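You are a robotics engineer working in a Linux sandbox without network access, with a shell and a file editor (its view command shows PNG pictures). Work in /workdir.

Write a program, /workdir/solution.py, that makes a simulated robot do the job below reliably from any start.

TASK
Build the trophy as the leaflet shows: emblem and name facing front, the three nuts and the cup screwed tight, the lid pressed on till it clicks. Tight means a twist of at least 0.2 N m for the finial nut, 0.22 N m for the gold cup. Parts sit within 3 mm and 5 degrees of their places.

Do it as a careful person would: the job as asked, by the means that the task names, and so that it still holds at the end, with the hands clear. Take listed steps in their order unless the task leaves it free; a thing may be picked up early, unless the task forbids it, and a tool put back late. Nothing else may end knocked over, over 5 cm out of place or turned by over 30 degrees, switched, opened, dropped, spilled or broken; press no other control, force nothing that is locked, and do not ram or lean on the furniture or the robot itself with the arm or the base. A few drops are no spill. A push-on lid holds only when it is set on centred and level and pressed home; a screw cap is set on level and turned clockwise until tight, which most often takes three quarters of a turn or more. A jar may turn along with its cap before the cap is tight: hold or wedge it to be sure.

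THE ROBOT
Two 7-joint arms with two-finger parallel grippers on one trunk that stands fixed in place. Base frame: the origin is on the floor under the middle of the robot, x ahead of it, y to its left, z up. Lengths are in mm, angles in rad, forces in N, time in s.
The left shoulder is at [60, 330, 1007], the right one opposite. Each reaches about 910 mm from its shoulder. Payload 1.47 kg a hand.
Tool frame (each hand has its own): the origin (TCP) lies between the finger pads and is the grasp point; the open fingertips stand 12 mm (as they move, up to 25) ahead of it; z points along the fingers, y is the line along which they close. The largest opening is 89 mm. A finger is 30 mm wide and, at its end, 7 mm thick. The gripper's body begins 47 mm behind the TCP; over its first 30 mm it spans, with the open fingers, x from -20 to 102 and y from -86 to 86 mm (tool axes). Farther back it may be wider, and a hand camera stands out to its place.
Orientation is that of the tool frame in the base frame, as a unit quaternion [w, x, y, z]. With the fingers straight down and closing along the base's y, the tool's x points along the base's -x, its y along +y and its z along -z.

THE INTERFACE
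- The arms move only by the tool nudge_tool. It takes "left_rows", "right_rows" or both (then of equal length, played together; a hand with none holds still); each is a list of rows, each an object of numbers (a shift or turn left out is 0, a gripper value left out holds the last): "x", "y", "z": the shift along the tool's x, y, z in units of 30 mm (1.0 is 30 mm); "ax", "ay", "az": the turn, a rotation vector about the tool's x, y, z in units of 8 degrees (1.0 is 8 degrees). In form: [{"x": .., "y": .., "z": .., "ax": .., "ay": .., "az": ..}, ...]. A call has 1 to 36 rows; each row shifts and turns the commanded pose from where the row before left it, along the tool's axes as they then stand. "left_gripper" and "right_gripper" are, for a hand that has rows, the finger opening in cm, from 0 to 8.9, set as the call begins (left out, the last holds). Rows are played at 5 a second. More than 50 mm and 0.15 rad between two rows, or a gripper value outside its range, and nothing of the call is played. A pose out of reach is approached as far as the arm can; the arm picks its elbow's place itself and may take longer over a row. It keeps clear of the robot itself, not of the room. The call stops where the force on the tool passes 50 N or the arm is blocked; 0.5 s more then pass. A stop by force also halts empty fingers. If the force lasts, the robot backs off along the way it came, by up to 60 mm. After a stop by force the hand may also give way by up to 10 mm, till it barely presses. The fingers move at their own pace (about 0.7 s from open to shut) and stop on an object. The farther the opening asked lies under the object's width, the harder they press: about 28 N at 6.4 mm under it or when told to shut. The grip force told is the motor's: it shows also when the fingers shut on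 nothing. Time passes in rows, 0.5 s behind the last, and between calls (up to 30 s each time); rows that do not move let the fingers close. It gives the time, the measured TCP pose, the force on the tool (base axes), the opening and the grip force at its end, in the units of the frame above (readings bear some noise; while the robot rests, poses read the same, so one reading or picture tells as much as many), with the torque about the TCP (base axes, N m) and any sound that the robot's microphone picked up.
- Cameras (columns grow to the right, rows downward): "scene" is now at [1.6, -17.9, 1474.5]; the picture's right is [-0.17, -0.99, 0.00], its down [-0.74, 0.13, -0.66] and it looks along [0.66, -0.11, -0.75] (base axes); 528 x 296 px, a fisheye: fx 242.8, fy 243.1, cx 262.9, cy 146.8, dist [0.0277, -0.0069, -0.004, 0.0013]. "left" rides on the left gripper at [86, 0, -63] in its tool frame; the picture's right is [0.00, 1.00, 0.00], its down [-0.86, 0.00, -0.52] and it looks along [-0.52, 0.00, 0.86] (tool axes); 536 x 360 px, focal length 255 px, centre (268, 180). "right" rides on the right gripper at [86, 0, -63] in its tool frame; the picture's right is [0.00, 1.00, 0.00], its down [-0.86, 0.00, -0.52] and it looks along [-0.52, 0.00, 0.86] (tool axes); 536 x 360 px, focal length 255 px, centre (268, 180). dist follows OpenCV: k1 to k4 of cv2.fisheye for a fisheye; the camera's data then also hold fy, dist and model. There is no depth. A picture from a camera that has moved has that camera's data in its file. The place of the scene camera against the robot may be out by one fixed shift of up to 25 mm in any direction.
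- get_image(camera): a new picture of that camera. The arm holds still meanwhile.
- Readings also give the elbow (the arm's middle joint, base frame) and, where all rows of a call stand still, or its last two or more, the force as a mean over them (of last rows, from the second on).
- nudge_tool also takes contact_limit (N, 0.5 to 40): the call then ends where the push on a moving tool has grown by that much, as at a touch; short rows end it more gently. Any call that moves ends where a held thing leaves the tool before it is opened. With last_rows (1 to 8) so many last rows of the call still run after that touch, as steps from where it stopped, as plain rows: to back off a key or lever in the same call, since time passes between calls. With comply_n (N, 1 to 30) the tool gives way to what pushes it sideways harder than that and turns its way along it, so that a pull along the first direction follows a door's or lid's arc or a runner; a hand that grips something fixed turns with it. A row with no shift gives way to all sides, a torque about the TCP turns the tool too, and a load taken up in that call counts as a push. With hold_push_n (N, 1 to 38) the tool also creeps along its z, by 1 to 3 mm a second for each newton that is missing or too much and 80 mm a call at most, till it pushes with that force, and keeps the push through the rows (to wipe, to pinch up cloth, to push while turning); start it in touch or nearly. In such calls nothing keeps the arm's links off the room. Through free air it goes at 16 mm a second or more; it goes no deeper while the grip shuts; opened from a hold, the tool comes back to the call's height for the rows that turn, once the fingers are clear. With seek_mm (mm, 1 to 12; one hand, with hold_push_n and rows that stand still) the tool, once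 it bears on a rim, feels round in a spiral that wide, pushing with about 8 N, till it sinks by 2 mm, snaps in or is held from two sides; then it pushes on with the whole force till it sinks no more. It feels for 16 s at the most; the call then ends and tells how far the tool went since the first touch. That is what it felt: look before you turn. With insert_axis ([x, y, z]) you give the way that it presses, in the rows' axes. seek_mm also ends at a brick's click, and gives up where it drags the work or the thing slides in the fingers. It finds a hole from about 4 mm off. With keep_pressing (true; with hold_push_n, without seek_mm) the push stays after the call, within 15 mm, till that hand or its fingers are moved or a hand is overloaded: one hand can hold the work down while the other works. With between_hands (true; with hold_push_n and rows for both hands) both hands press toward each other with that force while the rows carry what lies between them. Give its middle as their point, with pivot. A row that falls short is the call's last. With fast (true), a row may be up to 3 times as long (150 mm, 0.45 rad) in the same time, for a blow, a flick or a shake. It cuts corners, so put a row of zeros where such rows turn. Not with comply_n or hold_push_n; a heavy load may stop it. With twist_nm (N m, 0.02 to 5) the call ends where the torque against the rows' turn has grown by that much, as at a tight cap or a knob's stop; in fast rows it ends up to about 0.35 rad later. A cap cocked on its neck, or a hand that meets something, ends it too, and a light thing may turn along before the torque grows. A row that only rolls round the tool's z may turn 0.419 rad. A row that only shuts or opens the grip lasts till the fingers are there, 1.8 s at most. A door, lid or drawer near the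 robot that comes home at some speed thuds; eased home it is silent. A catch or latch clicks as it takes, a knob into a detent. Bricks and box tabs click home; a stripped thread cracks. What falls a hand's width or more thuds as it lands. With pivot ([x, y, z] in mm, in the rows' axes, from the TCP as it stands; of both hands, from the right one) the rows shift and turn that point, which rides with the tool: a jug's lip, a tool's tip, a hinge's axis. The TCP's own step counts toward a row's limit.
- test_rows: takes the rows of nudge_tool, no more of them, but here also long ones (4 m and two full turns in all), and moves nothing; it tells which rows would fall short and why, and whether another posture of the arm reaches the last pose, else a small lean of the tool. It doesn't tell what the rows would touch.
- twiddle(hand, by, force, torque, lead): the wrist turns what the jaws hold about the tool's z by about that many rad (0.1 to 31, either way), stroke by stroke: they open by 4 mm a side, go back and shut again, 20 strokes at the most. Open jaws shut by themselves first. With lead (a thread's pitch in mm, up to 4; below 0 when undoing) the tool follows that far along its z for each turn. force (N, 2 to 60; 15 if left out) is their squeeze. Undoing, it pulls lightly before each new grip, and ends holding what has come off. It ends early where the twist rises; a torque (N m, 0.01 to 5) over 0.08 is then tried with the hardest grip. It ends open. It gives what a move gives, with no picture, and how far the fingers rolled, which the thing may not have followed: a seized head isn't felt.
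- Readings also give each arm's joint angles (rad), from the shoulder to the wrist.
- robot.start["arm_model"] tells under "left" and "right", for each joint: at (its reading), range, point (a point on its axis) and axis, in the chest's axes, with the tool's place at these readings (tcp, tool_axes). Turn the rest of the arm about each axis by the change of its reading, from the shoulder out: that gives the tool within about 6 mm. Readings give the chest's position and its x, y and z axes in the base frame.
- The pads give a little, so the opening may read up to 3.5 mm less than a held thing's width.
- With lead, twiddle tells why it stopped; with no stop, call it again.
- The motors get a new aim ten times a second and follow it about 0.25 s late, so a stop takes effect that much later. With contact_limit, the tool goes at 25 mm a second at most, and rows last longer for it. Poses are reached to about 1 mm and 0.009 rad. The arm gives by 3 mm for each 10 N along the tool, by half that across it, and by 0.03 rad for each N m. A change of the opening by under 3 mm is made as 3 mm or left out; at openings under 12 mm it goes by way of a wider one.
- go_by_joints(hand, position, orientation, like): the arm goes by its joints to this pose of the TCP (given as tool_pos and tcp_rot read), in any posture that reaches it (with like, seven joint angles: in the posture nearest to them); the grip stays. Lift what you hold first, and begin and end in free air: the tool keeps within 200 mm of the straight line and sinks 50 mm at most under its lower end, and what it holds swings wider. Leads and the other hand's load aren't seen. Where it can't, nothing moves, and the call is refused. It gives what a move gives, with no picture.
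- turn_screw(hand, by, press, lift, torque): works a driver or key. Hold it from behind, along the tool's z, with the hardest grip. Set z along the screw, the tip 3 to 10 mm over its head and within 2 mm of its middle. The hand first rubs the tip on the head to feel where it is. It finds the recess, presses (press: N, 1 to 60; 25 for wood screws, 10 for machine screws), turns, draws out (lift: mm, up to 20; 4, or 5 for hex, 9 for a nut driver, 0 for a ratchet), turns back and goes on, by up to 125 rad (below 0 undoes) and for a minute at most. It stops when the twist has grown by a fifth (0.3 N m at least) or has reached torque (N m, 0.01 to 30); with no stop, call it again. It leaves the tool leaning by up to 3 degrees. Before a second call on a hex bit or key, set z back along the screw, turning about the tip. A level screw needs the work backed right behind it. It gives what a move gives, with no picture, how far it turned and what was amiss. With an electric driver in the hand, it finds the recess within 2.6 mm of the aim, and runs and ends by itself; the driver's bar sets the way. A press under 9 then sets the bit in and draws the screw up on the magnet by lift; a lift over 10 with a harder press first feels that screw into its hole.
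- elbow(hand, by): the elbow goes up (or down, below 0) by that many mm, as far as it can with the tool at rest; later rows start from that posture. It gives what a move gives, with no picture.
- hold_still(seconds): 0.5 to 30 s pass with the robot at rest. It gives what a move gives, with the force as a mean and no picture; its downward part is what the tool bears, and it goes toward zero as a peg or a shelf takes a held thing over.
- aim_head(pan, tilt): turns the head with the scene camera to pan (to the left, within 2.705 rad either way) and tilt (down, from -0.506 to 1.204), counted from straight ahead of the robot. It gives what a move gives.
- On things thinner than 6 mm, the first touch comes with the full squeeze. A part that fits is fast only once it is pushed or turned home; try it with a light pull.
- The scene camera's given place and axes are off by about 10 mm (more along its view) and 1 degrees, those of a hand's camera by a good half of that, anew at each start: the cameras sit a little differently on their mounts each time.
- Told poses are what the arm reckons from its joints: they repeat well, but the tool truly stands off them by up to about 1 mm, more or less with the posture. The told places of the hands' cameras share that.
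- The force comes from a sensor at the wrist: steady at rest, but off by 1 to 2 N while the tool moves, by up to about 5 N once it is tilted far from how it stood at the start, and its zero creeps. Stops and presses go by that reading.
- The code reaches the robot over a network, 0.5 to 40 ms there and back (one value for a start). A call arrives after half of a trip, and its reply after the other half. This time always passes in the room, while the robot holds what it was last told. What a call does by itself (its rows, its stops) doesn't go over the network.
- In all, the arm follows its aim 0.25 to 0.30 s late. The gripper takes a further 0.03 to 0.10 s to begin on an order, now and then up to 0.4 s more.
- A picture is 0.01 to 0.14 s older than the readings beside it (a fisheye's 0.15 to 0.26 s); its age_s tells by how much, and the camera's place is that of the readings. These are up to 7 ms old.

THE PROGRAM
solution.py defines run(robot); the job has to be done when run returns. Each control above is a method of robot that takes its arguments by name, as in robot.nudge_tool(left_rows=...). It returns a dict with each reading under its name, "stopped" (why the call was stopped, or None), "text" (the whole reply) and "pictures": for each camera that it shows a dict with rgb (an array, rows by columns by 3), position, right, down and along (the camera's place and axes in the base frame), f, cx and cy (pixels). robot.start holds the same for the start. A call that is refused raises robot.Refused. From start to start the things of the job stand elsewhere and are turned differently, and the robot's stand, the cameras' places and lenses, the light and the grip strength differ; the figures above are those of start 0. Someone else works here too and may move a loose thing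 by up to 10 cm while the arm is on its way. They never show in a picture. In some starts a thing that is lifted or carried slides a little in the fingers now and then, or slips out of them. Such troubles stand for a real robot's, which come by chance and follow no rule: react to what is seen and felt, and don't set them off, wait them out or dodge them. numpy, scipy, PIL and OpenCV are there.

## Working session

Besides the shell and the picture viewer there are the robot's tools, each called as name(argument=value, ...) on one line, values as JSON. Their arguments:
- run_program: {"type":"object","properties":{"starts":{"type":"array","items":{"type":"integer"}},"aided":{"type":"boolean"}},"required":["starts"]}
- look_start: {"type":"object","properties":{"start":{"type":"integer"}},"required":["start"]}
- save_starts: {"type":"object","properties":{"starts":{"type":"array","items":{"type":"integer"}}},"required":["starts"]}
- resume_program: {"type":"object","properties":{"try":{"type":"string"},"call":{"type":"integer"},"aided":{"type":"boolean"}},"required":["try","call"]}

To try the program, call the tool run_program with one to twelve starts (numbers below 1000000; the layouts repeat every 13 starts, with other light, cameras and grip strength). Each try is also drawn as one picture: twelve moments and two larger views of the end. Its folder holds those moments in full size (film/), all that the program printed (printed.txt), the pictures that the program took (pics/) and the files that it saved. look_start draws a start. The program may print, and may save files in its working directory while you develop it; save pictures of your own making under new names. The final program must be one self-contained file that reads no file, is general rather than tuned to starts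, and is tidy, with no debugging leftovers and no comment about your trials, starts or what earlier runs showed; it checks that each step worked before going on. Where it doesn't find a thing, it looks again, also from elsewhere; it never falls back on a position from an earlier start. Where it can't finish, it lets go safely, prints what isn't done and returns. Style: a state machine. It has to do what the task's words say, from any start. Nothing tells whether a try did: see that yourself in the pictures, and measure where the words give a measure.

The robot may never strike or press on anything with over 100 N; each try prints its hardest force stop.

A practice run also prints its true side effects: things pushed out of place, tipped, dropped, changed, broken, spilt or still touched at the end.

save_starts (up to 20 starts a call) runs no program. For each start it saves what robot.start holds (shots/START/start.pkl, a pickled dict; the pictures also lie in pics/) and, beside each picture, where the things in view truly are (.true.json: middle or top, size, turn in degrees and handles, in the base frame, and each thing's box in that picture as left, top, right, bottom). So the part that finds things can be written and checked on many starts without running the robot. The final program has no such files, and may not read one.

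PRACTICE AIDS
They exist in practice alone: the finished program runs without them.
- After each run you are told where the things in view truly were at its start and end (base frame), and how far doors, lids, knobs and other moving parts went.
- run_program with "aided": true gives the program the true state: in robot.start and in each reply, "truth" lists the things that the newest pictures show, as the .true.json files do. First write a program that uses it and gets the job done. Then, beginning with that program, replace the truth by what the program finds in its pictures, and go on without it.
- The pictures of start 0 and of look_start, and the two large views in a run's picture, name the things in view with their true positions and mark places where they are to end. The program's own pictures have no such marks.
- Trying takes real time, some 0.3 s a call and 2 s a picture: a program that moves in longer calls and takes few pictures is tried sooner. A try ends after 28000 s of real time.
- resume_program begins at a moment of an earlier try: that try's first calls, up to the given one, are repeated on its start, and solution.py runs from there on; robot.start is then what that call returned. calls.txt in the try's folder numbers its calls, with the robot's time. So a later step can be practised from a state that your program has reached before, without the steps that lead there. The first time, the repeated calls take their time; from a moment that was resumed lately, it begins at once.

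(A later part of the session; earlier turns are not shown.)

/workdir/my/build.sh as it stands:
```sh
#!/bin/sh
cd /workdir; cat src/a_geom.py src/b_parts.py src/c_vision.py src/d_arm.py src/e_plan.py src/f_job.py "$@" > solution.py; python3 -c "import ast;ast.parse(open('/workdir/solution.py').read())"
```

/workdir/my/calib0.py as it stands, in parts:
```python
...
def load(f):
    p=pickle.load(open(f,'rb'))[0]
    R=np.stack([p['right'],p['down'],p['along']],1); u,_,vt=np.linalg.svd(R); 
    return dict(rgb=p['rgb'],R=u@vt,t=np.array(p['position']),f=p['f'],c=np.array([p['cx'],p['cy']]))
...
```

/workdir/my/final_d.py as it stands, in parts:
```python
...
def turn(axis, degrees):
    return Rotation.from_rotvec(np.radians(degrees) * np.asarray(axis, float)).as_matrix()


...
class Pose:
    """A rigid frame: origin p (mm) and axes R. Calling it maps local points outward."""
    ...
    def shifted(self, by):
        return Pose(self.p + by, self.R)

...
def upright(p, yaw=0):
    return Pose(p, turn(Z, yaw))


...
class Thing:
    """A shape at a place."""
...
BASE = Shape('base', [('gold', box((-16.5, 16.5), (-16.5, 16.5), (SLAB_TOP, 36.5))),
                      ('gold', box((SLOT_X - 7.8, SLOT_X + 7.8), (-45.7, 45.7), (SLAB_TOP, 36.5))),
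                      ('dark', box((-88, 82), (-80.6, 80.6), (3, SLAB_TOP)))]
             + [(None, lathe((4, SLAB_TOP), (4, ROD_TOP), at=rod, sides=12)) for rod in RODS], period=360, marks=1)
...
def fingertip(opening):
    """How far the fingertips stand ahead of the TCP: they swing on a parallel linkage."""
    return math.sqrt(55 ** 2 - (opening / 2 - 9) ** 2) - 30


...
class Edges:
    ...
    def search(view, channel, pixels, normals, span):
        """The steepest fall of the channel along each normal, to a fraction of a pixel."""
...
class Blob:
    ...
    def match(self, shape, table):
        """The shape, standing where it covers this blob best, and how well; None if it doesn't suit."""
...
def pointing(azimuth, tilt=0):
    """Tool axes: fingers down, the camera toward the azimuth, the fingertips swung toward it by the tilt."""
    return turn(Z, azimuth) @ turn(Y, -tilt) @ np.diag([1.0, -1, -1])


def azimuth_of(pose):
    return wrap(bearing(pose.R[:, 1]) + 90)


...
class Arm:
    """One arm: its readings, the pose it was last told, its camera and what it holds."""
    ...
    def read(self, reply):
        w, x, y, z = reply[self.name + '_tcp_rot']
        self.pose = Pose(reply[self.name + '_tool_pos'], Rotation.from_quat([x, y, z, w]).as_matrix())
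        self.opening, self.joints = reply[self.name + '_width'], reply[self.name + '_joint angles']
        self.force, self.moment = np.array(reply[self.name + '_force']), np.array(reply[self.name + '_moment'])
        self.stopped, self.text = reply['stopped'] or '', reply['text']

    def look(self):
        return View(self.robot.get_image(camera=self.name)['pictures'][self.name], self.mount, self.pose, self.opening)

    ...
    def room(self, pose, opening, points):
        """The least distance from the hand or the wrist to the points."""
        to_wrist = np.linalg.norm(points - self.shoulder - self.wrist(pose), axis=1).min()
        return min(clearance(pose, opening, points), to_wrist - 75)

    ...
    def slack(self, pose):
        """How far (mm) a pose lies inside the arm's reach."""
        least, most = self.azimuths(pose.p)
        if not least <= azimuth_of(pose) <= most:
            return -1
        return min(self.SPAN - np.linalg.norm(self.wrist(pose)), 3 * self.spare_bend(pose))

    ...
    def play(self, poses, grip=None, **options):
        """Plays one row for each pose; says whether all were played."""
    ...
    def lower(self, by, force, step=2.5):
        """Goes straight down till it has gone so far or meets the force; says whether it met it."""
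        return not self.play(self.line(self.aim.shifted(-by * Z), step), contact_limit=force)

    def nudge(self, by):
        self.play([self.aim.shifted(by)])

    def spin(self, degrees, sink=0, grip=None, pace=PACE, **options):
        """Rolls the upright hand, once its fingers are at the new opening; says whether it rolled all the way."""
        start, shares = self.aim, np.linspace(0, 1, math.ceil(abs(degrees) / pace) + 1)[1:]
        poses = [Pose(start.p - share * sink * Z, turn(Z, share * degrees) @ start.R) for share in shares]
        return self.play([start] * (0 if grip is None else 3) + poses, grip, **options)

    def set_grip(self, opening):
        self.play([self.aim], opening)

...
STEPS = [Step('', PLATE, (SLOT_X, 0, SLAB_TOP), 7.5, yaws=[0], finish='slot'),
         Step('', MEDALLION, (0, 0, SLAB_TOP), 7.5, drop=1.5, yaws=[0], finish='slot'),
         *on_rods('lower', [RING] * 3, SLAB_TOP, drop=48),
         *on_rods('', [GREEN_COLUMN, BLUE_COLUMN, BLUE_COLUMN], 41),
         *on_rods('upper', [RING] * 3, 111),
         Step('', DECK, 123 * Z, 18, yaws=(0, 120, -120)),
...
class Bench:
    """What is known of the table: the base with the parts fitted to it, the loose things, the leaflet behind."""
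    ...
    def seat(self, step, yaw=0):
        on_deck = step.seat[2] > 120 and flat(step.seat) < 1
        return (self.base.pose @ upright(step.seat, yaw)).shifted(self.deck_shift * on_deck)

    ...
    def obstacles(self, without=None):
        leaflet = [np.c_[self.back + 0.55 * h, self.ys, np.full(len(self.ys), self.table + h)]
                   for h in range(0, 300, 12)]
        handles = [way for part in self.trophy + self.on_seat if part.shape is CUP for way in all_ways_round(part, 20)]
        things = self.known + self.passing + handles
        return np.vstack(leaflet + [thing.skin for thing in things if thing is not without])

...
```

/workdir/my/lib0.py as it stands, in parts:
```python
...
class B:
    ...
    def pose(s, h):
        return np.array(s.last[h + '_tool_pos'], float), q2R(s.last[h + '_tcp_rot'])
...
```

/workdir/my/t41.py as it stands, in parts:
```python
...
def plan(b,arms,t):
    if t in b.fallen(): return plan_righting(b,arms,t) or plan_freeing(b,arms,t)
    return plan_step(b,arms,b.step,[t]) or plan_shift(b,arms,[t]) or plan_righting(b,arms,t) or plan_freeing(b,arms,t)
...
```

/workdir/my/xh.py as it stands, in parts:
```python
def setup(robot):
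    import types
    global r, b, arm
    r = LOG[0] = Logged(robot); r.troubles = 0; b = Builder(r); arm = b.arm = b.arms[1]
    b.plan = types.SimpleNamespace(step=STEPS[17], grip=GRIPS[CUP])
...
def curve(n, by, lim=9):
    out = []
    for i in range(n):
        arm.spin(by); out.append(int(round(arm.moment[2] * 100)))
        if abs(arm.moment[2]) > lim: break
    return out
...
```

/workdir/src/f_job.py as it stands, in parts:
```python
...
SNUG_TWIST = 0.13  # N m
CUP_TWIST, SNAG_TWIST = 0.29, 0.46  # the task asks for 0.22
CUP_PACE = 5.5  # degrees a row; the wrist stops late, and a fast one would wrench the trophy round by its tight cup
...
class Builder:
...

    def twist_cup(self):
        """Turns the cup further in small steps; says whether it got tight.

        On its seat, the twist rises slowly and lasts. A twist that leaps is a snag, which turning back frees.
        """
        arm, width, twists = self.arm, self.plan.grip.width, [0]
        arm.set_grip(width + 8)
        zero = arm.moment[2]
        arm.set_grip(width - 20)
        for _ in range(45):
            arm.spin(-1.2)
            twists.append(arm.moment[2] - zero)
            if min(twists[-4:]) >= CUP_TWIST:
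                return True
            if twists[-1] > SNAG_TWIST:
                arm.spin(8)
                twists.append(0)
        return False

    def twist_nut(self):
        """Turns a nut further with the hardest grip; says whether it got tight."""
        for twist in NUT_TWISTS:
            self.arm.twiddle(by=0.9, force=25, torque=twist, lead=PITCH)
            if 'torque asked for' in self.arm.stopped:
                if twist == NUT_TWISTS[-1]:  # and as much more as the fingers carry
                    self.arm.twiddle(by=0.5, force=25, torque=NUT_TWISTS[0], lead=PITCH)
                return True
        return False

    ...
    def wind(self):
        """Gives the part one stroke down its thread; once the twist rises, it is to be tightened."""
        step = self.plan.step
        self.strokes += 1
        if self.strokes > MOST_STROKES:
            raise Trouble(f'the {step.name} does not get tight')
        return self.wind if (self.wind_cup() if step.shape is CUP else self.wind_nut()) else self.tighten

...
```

```bash
cd /workdir && cat > my/lg.py <<'EOF'
import re,sys
L=open(f'runs/{sys.argv[1]}/log.txt').read().split('\n'); a,b=int(sys.argv[2]),int(sys.argv[3]); out=''
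for l in L:
    m=re.match(r'(\d+) (\w+) . (.*) > \[(.*?)\] F \[(.*?)\] Mz (\S+) w (\S+) t (\S+) ?(.*)',l)
    if not m or not a<=int(m[1])<=b: continue
    if m[3]=='rows=1': out+=' %d'%round(float(m[6])*100)
    elif m[2]=='tw': out+='\n   %s TW %s t%s %s'%(m[1],m[3][16:26],m[8],m[9][8:70])
    elif 'twist' in m[3]: out+='\n%s STROKE %s F[%s] Mz %s w %s %s |'%(m[1],m[3][:7],m[5],m[6],m[7],m[9][:17])
    elif 'gripp' in m[3] and 'rows=1 ' in m[3]: out+=' g'
    else: out+=' .'
print(out)
EOF
python3 my/lg.py 056_start135 0 800 | cut -c1-420
```

```text
 g g 4 4 6 4 5 5 6 5 7 32 72 -4 5 6 5 8 8 6 2 7 5 6 4 8 13 14 15 17 16 19 20 25 24 28 41 35 42 43 g 2 . . . .
48 STROKE rows=26 F[-1.8, 2.2, 1.0] Mz 0.06 w 60.8 stopped in row 20 | g g 32 81 -4 -1 4 -1 5 -1 20 81 1 7 -2 6 -1 6 28 86 2 3 4 1 6 -1 42 85 -4 6 5 5 6 -3 27 82 4 5 6 6 3 2 51 0 -1 -4 2 -3 -1 -2 50 -3 6 -1
103 STROKE rows=12 F[0.0, 2.9, 0.3] Mz -0.2 w 60.8 stopped in row 6  | g g 76 6 6 -2 7 -3 5 29 94 6 -1 7 7 -4 5 35 100 1 -1 2 6 2 5 71 5 6 -1 7 6 -1 13 79 -3 -1 -1 -3 6 6 42 106 5 6 -2 2 5 8 48 103 -3 4 -4 6
158 STROKE rows=11 F[1.1, 1.8, 1.1] Mz 0.05 w 60.8 stopped in row 6  | g g 4 6 6 2 4 -2 3 4 2 5 5 -1 6 3 6 6 6 6 6 7 6 6 6 5 6 7 6 6 5 0 6 3 6 7 7 6 4 4 7 7 7 6 6 7 7 . .
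208 STROKE rows=34 F[-1.9, -0.5, 1.1] Mz -0.09 w 60.8 stopped in row 7  | g g 19 21 26 28 27 22 33 38 38 47 g 3 . . . .
228 STROKE rows=16 F[-0.3, 1.5, 2.7] Mz 0.07 w 60.8  | . .
231 STROKE rows=36 F[-1.2, -0.5, 2.2] Mz -0.14 w 60.8 stopped in row 10 | g g 22 29 28 33 43 44 47 g 2 . . . .
248 STROKE rows=18 F[1.4, 3.1, 2.5] Mz 0.07 w 60.8  | . .
251 STROKE rows=36 F[-0.2, 0.1, 0.5] Mz -0.05 w 60.8 stopped in row 9  | g g 19 19 24 26 31 27 36 42 44 54 g 2 . . . .
271 STROKE rows=17 F[0.5, 1.7, 1.8] Mz -0.02 w 60.8 stopped in row 11 | g g 16 75 -3 3 6 6 2 -3 30 80 -1 -3 4 2 6 -1 36 103 -2 7 6 1 7 6 48 -3 6 -1 2 4 7 6 80 -1 -3 5 1 0 4 31 79 -2 -2 6 2 6 2 60 -3 5 1 6
326 STROKE rows=11 F[-0.3, 0.8, 0.4] Mz 0.02 w 60.8 stopped in row 6  | g g -1 -3 0 0 0 -3 7 7 7 6 5 7 5 -2 1 1 7 4 -3 -2 1 -1 -1 5 3 1 5 5 -3 4 7 6 4 6 7 6 5 6 1 6 7 5 1 8 2 . .
376 STROKE rows=33 F[0.6, 0.5, 0.6] Mz -0.05 w 60.8 stopped in row 7  | g g 20 20 23 22 23 27 32 34 41 40 g 3 . . . .
396 STROKE rows=13 F[1.0, 2.7, 2.3] Mz 0.03 w 60.8  | . .
399 STROKE rows=36 F[3.1, 2.2, 1.6] Mz -0.14 w 60.8 stopped in row 10 | g g 23 24 31 32 39 43 45 g 2 . . . .
416 STROKE rows=26 F[0.9, 2.7, 0.6] Mz 0.06 w 60.8  | . .
419 STROKE rows=36 F[1.9, 2.0, 0.3] Mz -0.1 w 60.8 stopped in row 10 | g g 22 27 30 33 35 41 46 g 2 . . . .
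436 STROKE rows=14 F[3.4, 4.1, 0.4] Mz 0.07 w 60.8  | . .
439 STROKE rows=36 F[2.8, 1.7, 1.7] Mz -0.11 w 60.8 stopped in row 9  | g g 16 21 22 26 25 29 38 39 41 49 g . g . . . . . . . . . . . . . . . . . . . . . . . . . . . . . . . . . . . . . g . g . . . 3 g . 3 . .
505 STROKE rows=16 F[5.0, 0.5, 1.0] Mz -0.2 w 25.6 stopped in row 14 |
   507 TW torqu=0.3  t1638.5 rolled: 0.017 strokes: 2 stopped: the twist at the wrist rose  g . 3 . .
514 STROKE rows=16 F[2.7, 3.2, 1.1] Mz -0.19 w 25.6 stopped in row 9  |
   516 TW torqu=0.3  t1662.3 rolled: 0.017 strokes: 2 stopped: the twist at the wrist rose  g . . .
522 STROKE rows=16 F[1.4, 1.4, 1.2] Mz -0.07 w 25.6 stopped in row 12 |
   524 TW torqu=0.3  t1690.3 rolled: 0.14 strokes: 2 stopped: the twist at the wrist rose t g . 3 . .
531 STROKE rows=16 F[-0.3, 0.5, 1.6] Mz 0.0 w 25.6 stopped in row 8  |
   533 TW torqu=0.3  t1709.7 rolled: 0.908 strokes: 1
   534 TW torqu=0.3  t1715.8 rolled: 0.908 strokes: 1
   535 TW torqu=0.25 t1729.0 rolled: 0.454 strokes: 2 stopped: the twist at the wrist rose  g . . .
541 STROKE rows=16 F[1.7, 1.1, 1.4] Mz -0.03 w 25.6 stopped in row 10 |
   543 TW torqu=0.3  t1753.2 rolled: 0.908 strokes: 2
   544 TW torqu=0.3  t1765.3 rolled: 0.157 strokes: 2 stopped: the twist at the wrist rose  g . 3 3 3 . .
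553 STROKE rows=16 F[-0.7, 0.8, 2.0] Mz -0.03 w 25.6 stopped in row 8  |
   555 TW torqu=0.3  t1791.9 rolled: 0.244 strokes: 2 stopped: the twist at the wrist rose  g . . .
561 STROKE rows=16 F[-0.4, 0.5, 1.2] Mz 0.0 w 25.6 stopped in row 8  |
   563 TW torqu=0.3  t1813.0 rolled: 0.908 strokes: 1
   564 TW torqu=0.3  t1819.4 rolled: 0.908 strokes: 1
   565 TW torqu=0.25 t1833.0 rolled: 0.593 strokes: 2 stopped: the twist at the wrist rose  g . . . 3 g . 3 . .
577 STROKE rows=15 F[-0.2, -0.5, 1.5] Mz 0.01 w 25.6 stopped in row 8  |
   579 TW torqu=0.3  t1868.1 rolled: 0.908 strokes: 2
   580 TW torqu=0.3  t1876.3 rolled: 0.908 strokes: 1
   581 TW torqu=0.25 t1883.9 rolled: 0.908 strokes: 1
   582 TW torqu=0.25 t1897.6 rolled: 0.908 strokes: 2
   583 TW torqu=0.22 t1909.6 rolled: 0.017 strokes: 2 stopped: the twist at the wrist rose 
   584 TW torqu=0.3  t1915.7 rolled: 0.506 strokes: 1 g . . .
590 STROKE rows=15 F[1.7, 0.5, 1.0] Mz -0.17 w 25.6 stopped in row 5  |
   592 TW torqu=0.3  t1936.8 rolled: 0.017 strokes: 2 stopped: the twist at the wrist rose  g . 3 3 4 . .
601 STROKE rows=15 F[2.0, 0.2, 1.0] Mz -0.14 w 25.6 stopped in row 5  |
   603 TW torqu=0.3  t1967.3 rolled: 0.017 strokes: 2 stopped: the twist at the wrist rose  g . 4 . .
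610 STROKE rows=15 F[1.4, 0.3, 1.1] Mz -0.09 w 25.6 stopped in row 5  |
   612 TW torqu=0.3  t1996.0 rolled: 0.017 strokes: 2 stopped: the twist at the wrist rose  g . . .
618 STROKE rows=15 F[2.5, -0.2, 1.4] Mz -0.03 w 25.6 stopped in row 5  |
   620 TW torqu=0.3  t2023.4 rolled: 0.017 strokes: 2 stopped: the twist at the wrist rose  g . 4 . .
627 STROKE rows=15 F[0.8, -0.9, 1.2] Mz 0.03 w 25.6 stopped in row 5  |
   629 TW torqu=0.3  t2051.0 rolled: 0.0 strokes: 2 stopped: the twist at the wrist rose to g . 4 . .
636 STROKE rows=15 F[2.6, -0.4, 1.2] Mz 0.02 w 25.6 stopped in row 5  |
   638 TW torqu=0.3  t2079.2 rolled: 0.017 strokes: 2 stopped: the twist at the wrist rose  g . . . g . 4 . .
649 STROKE rows=16 F[0.1, -0.4, 1.0] Mz 0.05 w 25.9 stopped in row 7  |
   651 TW torqu=0.3  t2107.7 rolled: 0.908 strokes: 1
   652 TW torqu=0.3  t2122.7 rolled: 0.908 strokes: 2
   653 TW torqu=0.25 t2130.9 rolled: 0.908 strokes: 1
   654 TW torqu=0.25 t2142.8 rolled: 0.017 strokes: 2 stopped: the twist at the wrist rose  g . . .
660 STROKE rows=16 F[-0.5, -1.1, 1.2] Mz -0.1 w 25.9 stopped in row 5  |
   662 TW torqu=0.3  t2165.6 rolled: 0.314 strokes: 2 stopped: the twist at the wrist rose  g . 3 . .
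669 STROKE rows=16 F[1.1, -0.2, 1.2] Mz -0.08 w 25.9 stopped in row 5  |
   671 TW torqu=0.3  t2198.3 rolled: 0.908 strokes: 2
   672 TW torqu=0.3  t2210.3 rolled: 0.0 strokes: 2 stopped: the twist at the wrist rose to g . 2 . .
679 STROKE rows=16 F[1.5, -0.5, 1.1] Mz 0.07 w 25.6 stopped in row 9  |
   681 TW torqu=0.3  t2242.5 rolled: 0.908 strokes: 2
   682 TW torqu=0.3  t2254.4 rolled: 0.017 strokes: 2 stopped: the twist at the wrist rose  g . 4 5 4 . .
691 STROKE rows=16 F[-1.1, -1.0, 2.2] Mz -0.09 w 25.6 stopped in row 14 |
   693 TW torqu=0.3  t2282.6 rolled: 0.017 strokes: 2 stopped: the twist at the wrist rose  g . . .
699 STROKE rows=16 F[0.3, -0.7, 1.0] Mz 0.01 w 25.9 stopped in row 6  |
   701 TW torqu=0.3  t2299.7 rolled: 0.908 strokes: 1
   702 TW torqu=0.3  t2306.4 rolled: 0.908 strokes: 1
   703 TW torqu=0.25 t2312.9 rolled: 0.908 strokes: 1
   704 TW torqu=0.25 t2326.7 rolled: 0.471 strokes: 2 stopped: the twist at the wrist rose  g . . .
710 STROKE rows=16 F[1.3, -0.5, 0.8] Mz 0.06 w 25.6 stopped in row 9  |
   712 TW torqu=0.3  t2351.6 rolled: 0.611 strokes: 2 stopped: the twist at the wrist rose  g
```

```bash
cd /workdir && cat > my/x135.py <<'EOF'
def yaws():
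    arm.look(); return [(o['name'][-3:], int(o['yaw'])) for o in r.truth if o['name'] in ('gold cup', 'trophy deck', 'green collar')]
def hop(by):
    start = arm.aim
    arm.play([start] * 3 + [Pose(start.p + 22 * Z, turn(Z, a) @ start.R) for a in np.linspace(0, by, 9)], 78)
    arm.lower(22, 5, 5.5)
def run(robot):
    setup(robot)
    arm.set_grip(78); arm.nudge(np.array([634.5, -53.3, 986.5]) - arm.aim.p)
    hop(-180); arm.set_grip(40); home = arm.aim
    print(yaws(), azimuth_of(arm.aim))
    for name, shift in (('plain', (0, 0, 0)), ('up', (0, 0, 3)), ('down', (0, 0, -3)), ('plain', (0, 0, 0)), ('+x', (2, 0, 0)), ('-x', (-2, 0, 0)), ('+y', (0, 2, 0)), ('-y', (0, -2, 0)), ('plain', (0, 0, 0))):
        arm.spin(150 - azimuth_of(arm.aim))
        arm.set_grip(68); arm.nudge(home.p - arm.aim.p); arm.set_grip(40); arm.nudge(np.array(shift, float))
        print(name, yaws(), arm.force)
        for k in range(6):
            if arm.spin(-45 - azimuth_of(arm.aim), 0, None, 2.5, twist_nm=0.13): print('   through', yaws(), arm.force); break
            f, m = arm.force, arm.moment
            y = yaws(); c = curve(4, -1.2, 0.45)
            print('   stop', y, f, m, c)
            if c[-1] > 45: break
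    arm.set_grip(78)
EOF
my/build.sh my/dev.py my/xh.py my/x135.py
```

```text
(no output)
```

resume_program(try="046_start135", call=532, aided=true)

```text
start 135: the program ran to its end; ended at 1240 s after 106 calls; force stops 0; side effects: none; picture: runs/057_start135/film.png
truly, at the start (base frame, mm): gold ring middle [603.0, 39.0, 746.0], turned -82.0 degrees; gold ring middle [629.0, 107.0, 746.0], turned -109.0 degrees; blue column middle [734.0, 136.0, 775.0], turned -103.0 degrees; gold ring middle [604.0, 183.0, 746.0], turned -89.0 degrees; gold ring middle [672.0, 173.0, 746.0], turned -83.0 degrees; blue column middle [745.0, 195.0, 775.0], turned -102.0 degrees; gold ring middle [616.0, 294.0, 746.0], turned -82.0 degrees; gold ring middle [614.0, 239.0, 746.0], turned -91.0 degrees; green column middle [739.0, 284.0, 775.0], turned -100.0 degrees; emblem medallion middle [698.0, 376.0, 768.0], turned -84.0 degrees; name plate middle [609.0, 385.0, 763.0], turned -110.0 degrees; trophy deck middle [782.0, -225.0, 774.0], turned -83.0 degrees; cup stem middle [628.0, -327.0, 753.0], turned -106.0 degrees; green collar middle [607.0, -445.0, 745.0], turned -96.0 degrees; finial nut middle [598.0, -131.0, 753.0], turned -113.0 degrees; finial nut middle [652.0, -179.0, 753.0], turned -93.0 degrees
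truly, at the end (base frame, mm): blue column middle [596.0, -97.0, 816.0], turned -99.0 degrees; blue column middle [615.0, 2.0, 816.0], turned -99.0 degrees; name plate middle [562.0, -39.0, 786.0], turned -101.0 degrees; trophy deck middle [634.0, -53.0, 897.0], turned -101.0 degrees; cup stem middle [634.0, -54.0, 900.0], turned -87.0 degrees; green collar middle [635.0, -53.0, 918.0], turned -61.0 degrees; finial nut middle [615.0, 2.0, 886.0], turned -120.0 degrees; finial nut middle [691.0, -64.0, 886.0], turned -107.0 degrees; finial nut middle [596.0, -97.0, 886.0], turned -20.0 degrees; gold cup middle [634.0, -53.0, 956.0], turned 78.0 degrees; cup lid middle [704.0, -424.0, 758.0], turned -68.0 degrees; trophy base middle [632.0, -53.0, 811.0], turned -101.0 degrees; plate holder middle [612.0, 385.0, 747.0], turned -110.0 degrees; leaflet middle [924.0, 329.0, 873.0], turned -99.0 degrees
[('eck', -101), ('lar', -61), ('cup', 28)] -27.76692667989289
plain [('eck', -101), ('lar', -61), ('cup', -154)] [2.3 1.8 0. ]
   stop [('eck', -101), ('lar', -61), ('cup', 78)] [-0.9  0.5  1.3] [ 0.13  0.25 -0.03] [17, 79]
up [('eck', -101), ('lar', -61), ('cup', -152)] [ 1.9  1.9 -3.3]
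   stop [('eck', -101), ('lar', -61), ('cup', 79)] [1.1 1.  0.1] [ 0.39  0.11 -0.03] [7, 41, 94]
down [('eck', -101), ('lar', -61), ('cup', -152)] [4.4 3.4 3.9]
   stop [('eck', -101), ('lar', -61), ('cup', 78)] [1.6 2.1 1.6] [-0.12  0.18  0.05] [10, 80]
plain [('eck', -101), ('lar', -61), ('cup', -150)] [1.7 2.8 3.3]
   stop [('eck', -101), ('lar', -61), ('cup', 78)] [1.  3.1 0.9] [-0.09  0.1  -0.1 ] [28, 109]
+x [('eck', -101), ('lar', -61), ('cup', -151)] [-5.5 -0.3  2.2]
   stop [('eck', -101), ('lar', -61), ('cup', 78)] [0.6 1.8 0.5] [-0.07  0.1  -0.19] [41, 110]
-x [('eck', -101), ('lar', -61), ('cup', -152)] [7.7 4.8 1. ]
   stop [('eck', -101), ('lar', -61), ('cup', 78)] [3.3 1.4 0.4] [-0.08  0.15 -0.17] [23, 78]
+y [('eck', -101), ('lar', -61), ('cup', -151)] [-1.7 -1.   3.7]
   stop [('eck', -101), ('lar', -61), ('cup', 78)] [1.9 0.  0.4] [ 0.13 -0.06 -0.03] [10, 85]
-y [('eck', -101), ('lar', -61), ('cup', -151)] [2.5 6.  0.6]
   stop [('eck', -101), ('lar', -61), ('cup', 78)] [1.8 2.6 0.3] [-0.07  0.11 -0.12] [52]
plain [('eck', -101), ('lar', -61), ('cup', -151)] [2.1 3.2 2.7]
   stop [('eck', -101), ('lar', -61), ('cup', 78)] [1.4 3.1 1.5] [-0.03  0.12  0.02] [24, 88]
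```

```bash
cd /workdir && python3 - <<'EOF'
import glob,re,pickle,os
for f in sorted(glob.glob('runs/*/log.txt')):
    L=open(f).read().split('\n')
    for i,l in enumerate(L):
        if l.startswith('== tighten [17]'):
            out=[]
            for k in L[i+1:]:
                if k.startswith('=='): break
                mm=re.search(r'Mz (\S+) w (\S+)',k)
                if mm and 'rows=1 >' in k: out.append(mm.group(1).replace('0.','.'))
            sh=next((k for k in L[i+1:] if 'shows cup' in k),'')
            n=int(L[i+1].split()[0]); seen={}
            for p in sorted(glob.glob(os.path.dirname(f)+'/p0*.pkl')):
                m=int(os.path.basename(p)[1:5])
                if m>n-140:
                    t=pickle.load(open(p,'rb'))[1] or []
                    for o in t:
                        if o['name'] in ('gold cup','green collar','cup stem','trophy deck') and o['centre'][2]>880: seen[o['name'][-4:]]=o['yaw']
            print(f[5:-8], ' '.join(out[-5:]), re.findall(r'yaw (\S+)',sh), seen)
EOF
python3 - <<'EOF'
# batch 052: small steps after each stopped cup stroke
for s in range(141,153):
    L=[l.split() for l in open(f'/workdir/runs/052_start{s}/calls.txt') if l[0].isdigit()]
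    t=[float(l[1]) for l in L]; d=[0]+[b-a for a,b in zip(t,t[1:])]
    i0=next(i for i in range(len(L)-3) if 7.5<d[i]<11 and 'nudge' in L[i][3] and 7.5<d[i+3]<11 and d[i+2]<1.8)
    out=''
    for i in range(i0,len(L)):
        c='I' if 'image' in L[i][3] else '.' if d[i]<0.85 else 'g' if d[i]<1.15 else ' %.1f '%d[i]
        out+=c
    import re
    parts=[p for p in out.split('I') if 'gg' in p]
    print(s,' || '.join(p[-62:] for p in parts).replace('  ',' '))
EOF
```

```text
024_start26 -.02 -.01 -.04 .01 .66 ['33.9'] {'deck': -91.0, 'stem': -72.0, 'llar': -61.0, ' cup': -91.0}
029_start14 .18 .36 ['36.2'] {'deck': -89.0, 'stem': -75.0, 'llar': -46.0}
029_start17 .18 .12 .29 ['34.9'] {'deck': -90.0, 'stem': -43.0, 'llar': -43.0}
029_start18 -.03 -.04 .04 .0 .04 [] {'deck': -135.0, 'stem': -111.0, 'llar': -79.0, ' cup': -44.0}
029_start20 .09 .08 .25 .14 .34 ['30.7'] {'deck': -90.0, 'stem': -38.0, 'llar': -77.0}
029_start25 .02 .0 .01 .06 .04 [] {'deck': -90.0, 'stem': -57.0, 'llar': -56.0, ' cup': -56.0}
029_start28 -.03 .32 ['33.7'] {'deck': -90.0, 'stem': -49.0, 'llar': -77.0}
029_start29 .34 ['34.6'] {'deck': -90.0, 'stem': -69.0, 'llar': -82.0, ' cup': 10.0}
029_start32 .05 .06 .07 .07 .58 [] {'deck': -119.0, 'stem': -72.0, 'llar': -75.0}
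029_start34 .24 .22 .22 .36 ['33.5'] {'deck': -90.0, 'stem': -61.0, 'llar': -43.0}
029_start35 .24 .25 .21 .32 ['35.8'] {'deck': -90.0, 'stem': -70.0, 'llar': -69.0}
029_start37 .65 ['34.9'] {'deck': -91.0, 'stem': -60.0, 'llar': -29.0, ' cup': 180.0}
030_start39 .34 ['-0.5'] {'deck': -90.0, 'stem': -72.0, 'llar': -60.0, ' cup': -90.0}
030_start41 .03 .04 .03 .02 .59 ['-10.1'] {'deck': -91.0, 'stem': -49.0, 'llar': -63.0, ' cup': -100.0}
030_start42 .05 .06 .05 .02 .3 ['-26.9'] {'deck': -91.0, 'stem': -70.0, 'llar': -78.0, ' cup': 63.0}
030_start43 .81 ['-82.3'] {'deck': -91.0, 'stem': -45.0, 'llar': -43.0, ' cup': -172.0}
030_start44 .6 ['-84.6'] {'deck': -89.0, 'stem': -82.0, 'llar': -50.0}
030_start45 .04 .03 .01 -.02 .47 ['-11.5'] {'deck': -89.0, 'stem': -54.0, 'llar': -53.0}
030_start46 .06 .05 .05 .11 .77 ['-67.4'] {'deck': -91.0, 'stem': -37.0, 'llar': -77.0}
030_start47 .16 .12 .21 .29 ['4.1'] {'deck': -91.0, 'stem': -61.0, 'llar': -96.0}
030_start48 .05 .07 .17 .14 .41 ['2.2'] {'deck': -90.0, 'stem': -75.0, 'llar': -69.0, ' cup': -88.0}
030_start49 .08 -.01 .04 .05 .03 ['76.9'] {'deck': -91.0, 'stem': -73.0, 'llar': -70.0, ' cup': -13.0}
030_start49 .06 .08 -.01 .33 .63 ['76.9'] {'deck': -91.0, 'stem': -73.0, 'llar': -70.0, ' cup': -13.0}
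045_start128 .3 .36 .42 .36 .5 ['-80.9'] {'deck': -88.0, 'stem': -52.0, 'llar': -28.0, ' cup': -171.0}
047_start135 .36 .41 .3 .44 ['-84.5'] {'deck': -91.0, 'stem': -77.0, 'llar': -51.0}
047_start136 .41 .54 ['35.3'] {'deck': -89.0, 'stem': -51.0, 'llar': -47.0}
047_start140 .33 .28 .34 .42 ['-81.6'] {'deck': -89.0, 'stem': -71.0, 'llar': -69.0}
141 .4 3.6 1.5 9.9 3.2 1.4 8.4 3.1 1.5 4.9 gg....ggg 3.2 || 3.8 1.6 1.7 .. 3.6 1.5 1.8 1.4 g...gg 3.2 
142  3.2 1.5 8.9 3.2 1.4 9.0 3.4 1.4 10.0 gg.......gg 2.1 || g 2.3 1.8 g 6.1 . 4.2 ....gg 1.8 1.2 
143  1.4 9.5 3.2 1.4 8.3 3.3 1.4 4.3 gg............ggg 2.9 || 3.1 1.5 1.7 .. 1.4 gg...gg 2.8 || g 2.5 gg 6.4 . 3.9 .....g 1.7 g 1.4 
144  1.4 8.2 3.5 1.4 8.6 3.7 1.5 6.6 g 1.2 ........gg 1.2 || g 2.4 gg 6.4 . 3.3 .....g 1.3 g 1.4 
145 3.1 1.4 8.9 3.1 1.4 8.2 3.1 1.4 4.3 gg........ggg 3.4 || 3.0 1.7 1.7 .. 3.6 1.4 1.6 gg.............gg 2.8 || g 2.3 gg 6.2 ... 4.0 ....ggg 1.9 
146 4 9.0 3.6 1.4 8.0 3.6 1.5 1.7 gg........... 1.2 gg 4.6 || 3.1 2.4 g.. 4.0 1.5 1.6 1.5 1.2 ..........ggg 3.8 || 3.1 1.6 g.. 3.6 1.4 1.8 gg....gg 3.2 || g 2.2 g 1.3 6.2 .. 3.8 ......ggg 2.0 
147  1.5 9.5 3.1 1.5 8.3 3.7 1.4 3.9 gg............ggg 3.0 || 3.1 1.5 1.6 .. 4.0 1.4 1.8 gg............gg 2.8 || g 2.3 1.2 g 6.0 g. 4.1 ......ggg 1.4 
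148 1.4 3.1 gg......................... 1.7 gg...........ggg 3.2 || 3.1 1.5 1.7 .. 1.4 gg...gg 2.8 || g 2.4 gg 1.5 1.9 || g 2.2 g 1.2 6.4 g 4.0 .....gggg
149 3.3 1.4 9.7 3.1 1.4 9.5 3.4 1.4 2.1 1.5 g....ggg 4.6 || 3.3 1.5 1.4 .. 1.4 gg... 1.5 1.7 g 3.0 || g 2.3 1.2 g 6.2 .g 4.1 ....gg 1.3 
150 1.4 8.4 3.3 1.4 8.0 4.5 1.5 2.2 gg.............ggg 4.2 || 3.1 1.7 1.7 .. 1.4 1.9 g..... 1.5 .......ggg 3.5 || 3.3 1.6 1.7 .. 1.4 gg....... 1.5 ..g.gg 2.6 
151  1.5 8.7 3.3 1.5 7.9 3.2 1.4 10.8 gg.........gggg 3.3 || 1.5 1.5 1.2 .. 1.4 1.3 g.gg 1.3 || g 2.2 1.7 g 6.3 . 4.2 .....ggg 1.2 
152 .5 10.8 3.2 1.4 8.2 3.2 1.4 3.8 gg.............ggg 3.4 || 3.1 1.6 1.5 .. 3.6 1.4 1.8 gg...........gg 3.0 || g 2.2 1.2 1.2 6.5 . 4.0 .....ggg 1.3 
```

```bash
cd /workdir && python3 - <<'EOF'
s=open('my/x135.py').read()
a=s.index('def run')
open('my/xh.py','a').write(s[:a])
open('my/x135.py','w').write('''
def run(robot):
    setup(robot)
    arm.set_grip(78); arm.nudge(np.array([634.5, -53.3, 986.5]) - arm.aim.p)
    hop(-180); arm.set_grip(40); home = arm.aim
    for back, past, pace in [(8, 4, 23.5), (19, 4, 23.5), (43, 4, 23.5), (16, 7, 23.5), (40, 7, 23.5), (12, 11, 23.5), (36, 11, 23.5), (30, 17, 23.5), (47, 23, 23.5), (47, 23, 23.5)]:
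        arm.spin(150 - azimuth_of(arm.aim))
        arm.set_grip(68); arm.nudge(home.p - arm.aim.p); arm.set_grip(40)
        if arm.spin(-45 - azimuth_of(arm.aim), 0, None, 5.5, twist_nm=0.13): print('   through', yaws(), arm.force); continue
        y = yaws()
        arm.spin(back); arm.spin(-back - past, pace=pace); m = arm.moment[2]
        print(back, past, y, '->', yaws(), m, curve(2, -1.2, 0.45) if m < 0.3 else '')
    arm.set_grip(78)
''')
EOF
my/build.sh my/dev.py my/xh.py my/x135.py
```

```text
(no output)
```

resume_program(try="046_start135", call=532, aided=true)

```text
start 135: the program ran to its end; ended at 1179 s after 112 calls; force stops 0; side effects: none; picture: runs/058_start135/film.png
truly, at the start (base frame, mm): gold ring middle [603.0, 39.0, 746.0], turned -82.0 degrees; gold ring middle [629.0, 107.0, 746.0], turned -109.0 degrees; blue column middle [734.0, 136.0, 775.0], turned -103.0 degrees; gold ring middle [604.0, 183.0, 746.0], turned -89.0 degrees; gold ring middle [672.0, 173.0, 746.0], turned -83.0 degrees; blue column middle [745.0, 195.0, 775.0], turned -102.0 degrees; gold ring middle [616.0, 294.0, 746.0], turned -82.0 degrees; gold ring middle [614.0, 239.0, 746.0], turned -91.0 degrees; green column middle [739.0, 284.0, 775.0], turned -100.0 degrees; emblem medallion middle [698.0, 376.0, 768.0], turned -84.0 degrees; name plate middle [609.0, 385.0, 763.0], turned -110.0 degrees; trophy deck middle [782.0, -225.0, 774.0], turned -83.0 degrees; cup stem middle [628.0, -327.0, 753.0], turned -106.0 degrees; green collar middle [607.0, -445.0, 745.0], turned -96.0 degrees; finial nut middle [598.0, -131.0, 753.0], turned -113.0 degrees; finial nut middle [652.0, -179.0, 753.0], turned -93.0 degrees
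truly, at the end (base frame, mm): blue column middle [596.0, -96.0, 816.0], turned -100.0 degrees; blue column middle [616.0, 2.0, 816.0], turned -100.0 degrees; name plate middle [563.0, -38.0, 786.0], turned -102.0 degrees; trophy deck middle [634.0, -53.0, 897.0], turned -102.0 degrees; cup stem middle [634.0, -53.0, 900.0], turned -88.0 degrees; green collar middle [635.0, -53.0, 918.0], turned -62.0 degrees; finial nut middle [616.0, 2.0, 886.0], turned -120.0 degrees; finial nut middle [691.0, -65.0, 886.0], turned -108.0 degrees; finial nut middle [595.0, -96.0, 886.0], turned -21.0 degrees; gold cup middle [634.0, -53.0, 956.0], turned 92.0 degrees; cup lid middle [704.0, -424.0, 758.0], turned -68.0 degrees; trophy base middle [632.0, -52.0, 811.0], turned -102.0 degrees; plate holder middle [612.0, 385.0, 747.0], turned -110.0 degrees; leaflet middle [924.0, 329.0, 873.0], turned -99.0 degrees
8 4 [('eck', -102), ('lar', -62), ('cup', 80)] -> [('eck', -102), ('lar', -62), ('cup', 78)] 0.9 
19 4 [('eck', -102), ('lar', -62), ('cup', 116)] -> [('eck', -102), ('lar', -62), ('cup', 113)] 0.06 [4, -3]
43 4 [('eck', -102), ('lar', -62), ('cup', 117)] -> [('eck', -102), ('lar', -62), ('cup', 115)] 0.37 
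16 7 [('eck', -102), ('lar', -62), ('cup', 116)] -> [('eck', -102), ('lar', -62), ('cup', 110)] 0.03 [-4, 2]
40 7 [('eck', -102), ('lar', -62), ('cup', 116)] -> [('eck', -102), ('lar', -62), ('cup', 110)] 0.02 [-2, 6]
12 11 [('eck', -102), ('lar', -62), ('cup', 117)] -> [('eck', -102), ('lar', -62), ('cup', 106)] 0.04 [6, 3]
36 11 [('eck', -102), ('lar', -62), ('cup', 118)] -> [('eck', -102), ('lar', -62), ('cup', 107)] 0.01 [6, -1]
30 17 [('eck', -102), ('lar', -62), ('cup', 116)] -> [('eck', -102), ('lar', -62), ('cup', 100)] 0.06 [-1, -2]
47 23 [('eck', -102), ('lar', -62), ('cup', 118)] -> [('eck', -102), ('lar', -62), ('cup', 95)] 0.01 [3, 3]
47 23 [('eck', -102), ('lar', -62), ('cup', 117)] -> [('eck', -102), ('lar', -62), ('cup', 95)] -0.03 [1, 4]
```

```bash
cd /workdir && grep -l crack runs/*/log.txt; python3 - <<'EOF'
p='src/f_job.py'; s=open(p).read()
a=s.index('    def twist_cup(self):'); b=s.index('    def twist_nut(self):')
s=s[:a]+'''    def twist_cup(self):
        """Turns the cup further by short jerks; says whether it got tight.

        The thread may snag short of its seat. A jerk takes it past that, and only a twist that the cup keeps up while
        it is turned slowly over its last few degrees once more counts as tight.
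        """
        arm, width = self.arm, self.plan.grip.width
        arm.set_grip(width + 8)
        zero = arm.moment[2]
        arm.set_grip(width - 20)

        def twist_after(degrees):
            arm.spin(-degrees)
            return arm.moment[2] - zero

        for _ in range(4):
            arm.spin(7)
            if min(map(twist_after, (3.6, 1.2, 1.2))) >= CUP_TWIST:
                return True
            arm.spin(13)
            arm.spin(-23)
        return False

'''+s[b:]
s=s.replace("CUP_TWIST, SNAG_TWIST = 0.29, 0.46  #","CUP_TWIST = 0.27  #")
open(p,'w').write(s)
EOF
cat > my/x135.py <<'EOF'
def run(robot):
    import types
    setup(robot); rng = np.random.default_rng(1)
    for k in range(12):
        arm.set_grip(68.8); arm.nudge((np.array([634.5, -53.3, 986.5]) + rng.normal(0, 0.5, 3) - arm.aim.p))
        if azimuth_of(arm.aim) > 70: hop(-180)
        arm.spin(rng.uniform(150, 185) if azimuth_of(arm.aim) < -20 else 165 - azimuth_of(arm.aim), 0, 40)
        b.strokes = 0; n1 = r.n
        while b.wind() == b.wind: pass
        while not b.twist_cup():
            while b.wind() == b.wind: pass
        print('cup', k, r.n - n1, yaws(), round(azimuth_of(arm.aim)), arm.pose.p)
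    arm.set_grip(78)
EOF
sed -i "s/    elif m\[2\]=='tw'/    elif 0: pass\n    elif m[2]=='tw'/" my/lg.py
my/build.sh my/dev.py my/xh.py my/x135.py
```

```text
(no output)
```

resume_program(try="046_start135", call=532, aided=true)

```text
start 135: the program ran to its end; ended at 1613 s after 530 calls; force stops 0; side effects: none; picture: runs/059_start135/film.png
truly, at the start (base frame, mm): gold ring middle [603.0, 39.0, 746.0], turned -82.0 degrees; gold ring middle [629.0, 107.0, 746.0], turned -109.0 degrees; blue column middle [734.0, 136.0, 775.0], turned -103.0 degrees; gold ring middle [604.0, 183.0, 746.0], turned -89.0 degrees; gold ring middle [672.0, 173.0, 746.0], turned -83.0 degrees; blue column middle [745.0, 195.0, 775.0], turned -102.0 degrees; gold ring middle [616.0, 294.0, 746.0], turned -82.0 degrees; gold ring middle [614.0, 239.0, 746.0], turned -91.0 degrees; green column middle [739.0, 284.0, 775.0], turned -100.0 degrees; emblem medallion middle [698.0, 376.0, 768.0], turned -84.0 degrees; name plate middle [609.0, 385.0, 763.0], turned -110.0 degrees; trophy deck middle [782.0, -225.0, 774.0], turned -83.0 degrees; cup stem middle [628.0, -327.0, 753.0], turned -106.0 degrees; green collar middle [607.0, -445.0, 745.0], turned -96.0 degrees; finial nut middle [598.0, -131.0, 753.0], turned -113.0 degrees; finial nut middle [652.0, -179.0, 753.0], turned -93.0 degrees
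truly, at the end (base frame, mm): green column middle [567.0, -16.0, 816.0], turned 21.0 degrees; trophy deck middle [617.0, -43.0, 897.0], turned 61.0 degrees; cup stem middle [617.0, -44.0, 900.0], turned 76.0 degrees; green collar middle [617.0, -44.0, 918.0], turned 102.0 degrees; finial nut middle [619.0, -101.0, 886.0], turned 42.0 degrees; finial nut middle [567.0, -16.0, 886.0], turned 56.0 degrees; finial nut middle [667.0, -13.0, 886.0], turned 142.0 degrees; gold cup middle [617.0, -43.0, 956.0], turned 154.0 degrees; cup lid middle [704.0, -424.0, 758.0], turned -68.0 degrees; trophy base middle [619.0, -44.0, 811.0], turned 61.0 degrees; plate holder middle [612.0, 385.0, 747.0], turned -110.0 degrees; leaflet middle [924.0, 329.0, 873.0], turned -99.0 degrees
cup 0 13 [('eck', -105), ('lar', -65), ('cup', 74)] 11 [634.5 -50.  988. ]
cup 1 40 [('eck', -143), ('lar', -103), ('cup', 71)] 7 [634.3 -48.1 987.9]
cup 2 131 [('eck', 109), ('lar', 150), ('cup', -159)] -40 [632.1 -47.7 987.9]
cup 3 13 [('eck', 110), ('lar', 151), ('cup', -154)] -20 [636.1 -50.  988.1]
cup 4 13 [('eck', 111), ('lar', 151), ('cup', -153)] -19 [633.2 -48.7 988.5]
cup 5 40 [('eck', 104), ('lar', 145), ('cup', -161)] -28 [632.7 -53.8 988.5]
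cup 6 52 [('eck', 84), ('lar', 125), ('cup', 174)] -54 [633.3 -50.5 987.9]
cup 7 91 [('eck', 62), ('lar', 103), ('cup', 159)] 114 [626.5 -50.3 989.7]
cup 8 25 [('eck', 58), ('lar', 100), ('cup', -136)] -6 [632.1 -39.9 988.9]
cup 9 17 [('eck', 56), ('lar', 97), ('cup', 152)] 106 [633.1 -48.  989.5]
cup 10 16 [('eck', 57), ('cup', 150)] 119 [637.4 -63.9 988.9]
cup 11 22 [('eck', 61), ('lar', 102), ('cup', 154)] 123 [634.7 -62.  988.3]
```

```bash
cd /workdir && python3 my/lg.py 059_start135 0 900 | cut -c1-300
```

```text
 g 3 . . .
6 STROKE rows=36 F[-3.4, 0.1, 2.0] Mz 0.04 w 60.8 stopped in row 30 | g g -1 5 1 6 1 131 -37 121 158 131 g 27 .
23 STROKE rows=36 F[-0.8, 1.9, 0.0] Mz 0.0 w 60.8 stopped in row 26 | g g -3 3 6 30 -2 133 -24 6 33 109 -3 129 -25 0 32 110 -1 112 -2 6 25 78 6 113
50 STROKE rows=11 F[1.4, 2.2, 0.0] Mz 0.01 w 60.8 stopped in row 5  | g g -4 7 6 6 2 77 -13 59 127 151 g 25 .
67 STROKE rows=36 F[0.7, 6.5, 0.6] Mz 0.07 w 60.8  |
68 STROKE rows=3  F[1.1, 6.7, 0.7] Mz 0.06 w 60.8  | . .
71 STROKE rows=36 F[-0.5, 0.7, 1.2] Mz 0.0 w 60.8 stopped in row 6  | g g 2 18 73 110 -3 107 -3 7 12 83 -3 111 5 7 6 42 -3 100 0 10 98 127 0 92
98 STROKE rows=29 F[1.3, 3.6, 0.3] Mz -0.14 w 60.8 stopped in row 5  | g g -2 5 28 82 -2 129 -2 6 8 7 0 129 -2 2 7 42 -1 140 -1 -1 5 3 -1 116
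125 STROKE rows=23 F[0.2, 3.2, 1.2] Mz -0.12 w 60.8 stopped in row 5  | g g -3 6 9 75 -3 107 1 4 2 36 -3 128 -2 3 27 85 -3 124 -3 0 48 121 -2 98
152 STROKE rows=17 F[0.8, 3.3, 0.3] Mz 0.07 w 60.8 stopped in row 5  | g g 7 2 7 6 6 103 -2 7 5 4 -3 7 0 6 2 -1 -1 7 -2 5 1 7 3 3
179 STROKE rows=11 F[-2.1, 1.1, 1.9] Mz -0.05 w 60.8 stopped in row 11 | g g 0 9 9 14 -2 43 -6 18 29 33 -1 75 -46 60 65 69 g 18 .
202 STROKE rows=34 F[3.5, 2.5, 0.4] Mz -0.23 w 58.9 stopped in row 33 | g g -1 5 15 4 -5 49 -10 44 41 40 g 2 .
219 STROKE rows=35 F[0.8, 1.0, 0.0] Mz -0.16 w 58.9 stopped in row 34 | g g -3 12 17 19 2 59 -29 46 48 44 g 2 .
236 STROKE rows=36 F[-3.9, -5.4, 1.9] Mz 0.03 w 58.9 stopped in row 31 | g g 0 3 6 6 -2 5 7 8 8 9 2 8 1 3 10 10 0 12 0 10 11 12 0 18
263 STROKE rows=7  F[-4.5, -1.1, 2.0] Mz -0.27 w 58.9 stopped in row 7  | g g -9 23 27 28 -3 62 -35 49 61 64 g 1 .
280 STROKE rows=36 F[9.3, -1.7, -1.5] Mz 0.04 w 58.9 stopped in row 24 | g g 4 4 13 7 0 13 4 13 6 11 3 43 7 14 11 14 4 47 -1 9 10 9 2 9
307 STROKE rows=12 F[-3.5, -5.8, -0.3] Mz 0.1 w 58.9 stopped in row 12 | g g 1 18 20 20 3 12 -12 35 19 10 2 37 -8 13 35 45 -19 63 -58 82 83 90 g 1 .
336 STROKE rows=27 F[8.3, -5.7, 0.5] Mz 0.06 w 58.9 stopped in row 12 | g g 4 13 13 13 2 15 5 15 14 14 6 79 2 13 12 13 0 17 5 16 16 16 3 16
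363 STROKE rows=14 F[-10.2, -1.6, 0.9] Mz 0.01 w 59.2 stopped in row 6  | g g -10 -1 0 -1 -10 2 -8 4 3 -3 -9 1 -3 2 8 8 -3 12 -1 8 3 11 -1 14
390 STROKE rows=7  F[-11.2, -5.3, 3.2] Mz 0.17 w 58.9  | . .
393 STROKE rows=36 F[-5.5, -4.7, 0.5] Mz 0.12 w 59.2 stopped in row 5  | g g 5 16 12 18 3 16 7 20 20 20 7 15 11 16 25 17 7 21 6 15 17 23 8 54
420 STROKE rows=30 F[-0.2, -1.6, 0.7] Mz -0.25 w 59.2 stopped in row 5  | g g -26 44 51 56 g -1 . . .
433 STROKE rows=29 F[1.3, 0.5, 0.4] Mz -0.02 w 58.9 stopped in row 22 | g g -3 6 5 6 -4 0 6 1 -1 5 -2 8 0 7 8 78 -2 70 -18 126 137 165 g 13 .
462 STROKE rows=36 F[2.6, 10.3, 5.0] Mz -0.01 w 58.9  |
463 STROKE rows=3  F[1.8, 9.7, 4.4] Mz 0.01 w 58.9  | . .
466 STROKE rows=36 F[1.7, 3.7, -0.7] Mz -0.23 w 58.9 stopped in row 12 | g g -15 15 23 18 -13 68 -31 53 55 52 g 17 . . .
485 STROKE rows=26 F[-1.5, 8.1, 3.7] Mz 0.01 w 59.2  | . .
488 STROKE rows=36 F[2.3, -0.5, 1.4] Mz -0.13 w 57.9 stopped in row 9  | g g -26 23 34 37 -7 77 -44 58 56 77 g 2 . . .
507 STROKE rows=30 F[2.2, -1.7, 1.0] Mz 0.03 w 57.3  | . .
510 STROKE rows=36 F[1.7, -0.5, 1.4] Mz -0.03 w 56.8 stopped in row 7  | g g -3 1 7 11 -7 43 -2 26 42 44 -5 78 -20 60 85 94 g
```

```bash
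cd /workdir && ls -ld --time-style=full-iso runs/05[3-9]*/log.txt | awk '{print $7,$9}'; grep -n "def fingertip" -A4 src/*.py; cat > my/t50.py <<'EOF'
import sys,pickle,types
src=''.join(open(f'/workdir/src/{n}.py').read() for n in 'a_geom b_parts c_vision d_arm e_plan f_job'.split()); exec(src)
start=pickle.load(open('/workdir/shots/0/start.pkl','rb'))
arm=Arm(types.SimpleNamespace(start=start),'right')
bench=Bench(); bench.base=Thing(BASE,upright((635,-54,740),0)); bench.fitted=STEPS[:17]; bench.seated=True
collar=bench.seat(STEPS[16]).p+5*Z
pts=bench.obstacles(); pts=pts[np.linalg.norm(pts-collar,axis=1)>25]
for tilt in 40,45,50,55,60,-30,-40:
    out=[]
    for az in range(-165,166,15):
        R=pointing(az,tilt); s=np.sign(tilt); way=s*turn(Z,az)@X
        tool=Pose(collar-14*way-R@(15*s,0,fingertip(0)),R)
        sl=min(arm.slack(tool),arm.slack(tool.shifted(-50*way)),arm.slack(tool.shifted(-50*way+100*Z)))
        if sl>0: out.append('%d:%.0f/%.0f'%(az,sl,arm.room(tool,0,pts)))
    print(tilt,' '.join(out))
EOF
python3 my/t50.py
```

```text
05:00:05.889783439 runs/053_start135/log.txt
05:06:06.107060321 runs/054_start135/log.txt
05:24:34.890414590 runs/055_start135/log.txt
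06:51:59.259288454 runs/056_start135/log.txt
07:10:51.757247013 runs/057_start135/log.txt
07:23:22.424212827 runs/058_start135/log.txt
08:11:55.824720644 runs/059_start135/log.txt
src/c_vision.py:5:def fingertip(opening):
src/c_vision.py-6-    """How far the fingertips stand ahead of the TCP: they swing on a parallel linkage."""
src/c_vision.py-7-    return math.sqrt(55 ** 2 - (opening / 2 - 9) ** 2) - 30
src/c_vision.py-8-
src/c_vision.py-9-
--
src/c_vision.py:82:    def fingertips(self):
src/c_vision.py-83-        """The two fingers' ends as a thing, to be held against the picture."""
src/c_vision.py-84-        half = self.opening / 2
src/c_vision.py-85-        solids = [(tint, box((-x, x), (s * (half + y0), s * (half + y1)), zs)) for s in (1, -1)
src/c_vision.py-86-                  for tint, x, y0, y1, zs in (('dark', 14, 0, 2, (1.1, 30)), ('dark', 16.1, 2, 7, (1.8, 30)),
40 -60:7/-1 -45:72/-1 -30:60/-1 -15:26/-1 60:12/-1 75:46/-1 90:81/-1 105:34/-1
45 -60:7/0 -45:77/0 -30:46/1 -15:7/0 75:30/0 90:69/1 105:36/0
50 -60:7/3 -45:73/3 -30:32/3 75:15/3 90:57/3 105:38/3
55 -60:7/6 -45:62/6 -30:19/6 75:0/6 90:45/6 105:39/6
60 -60:7/8 -45:52/7 -30:7/9 90:34/9 105:41/9
-30 -120:52/-4 -105:79/-5 -90:85/-5 -75:31/-5 120:8/-5 135:62/-5 150:91/-5 165:64/-5
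-40 -120:12/2 -105:46/2 -90:81/2 -75:34/2 120:7/2 135:72/2 150:60/2 165:26/2
```

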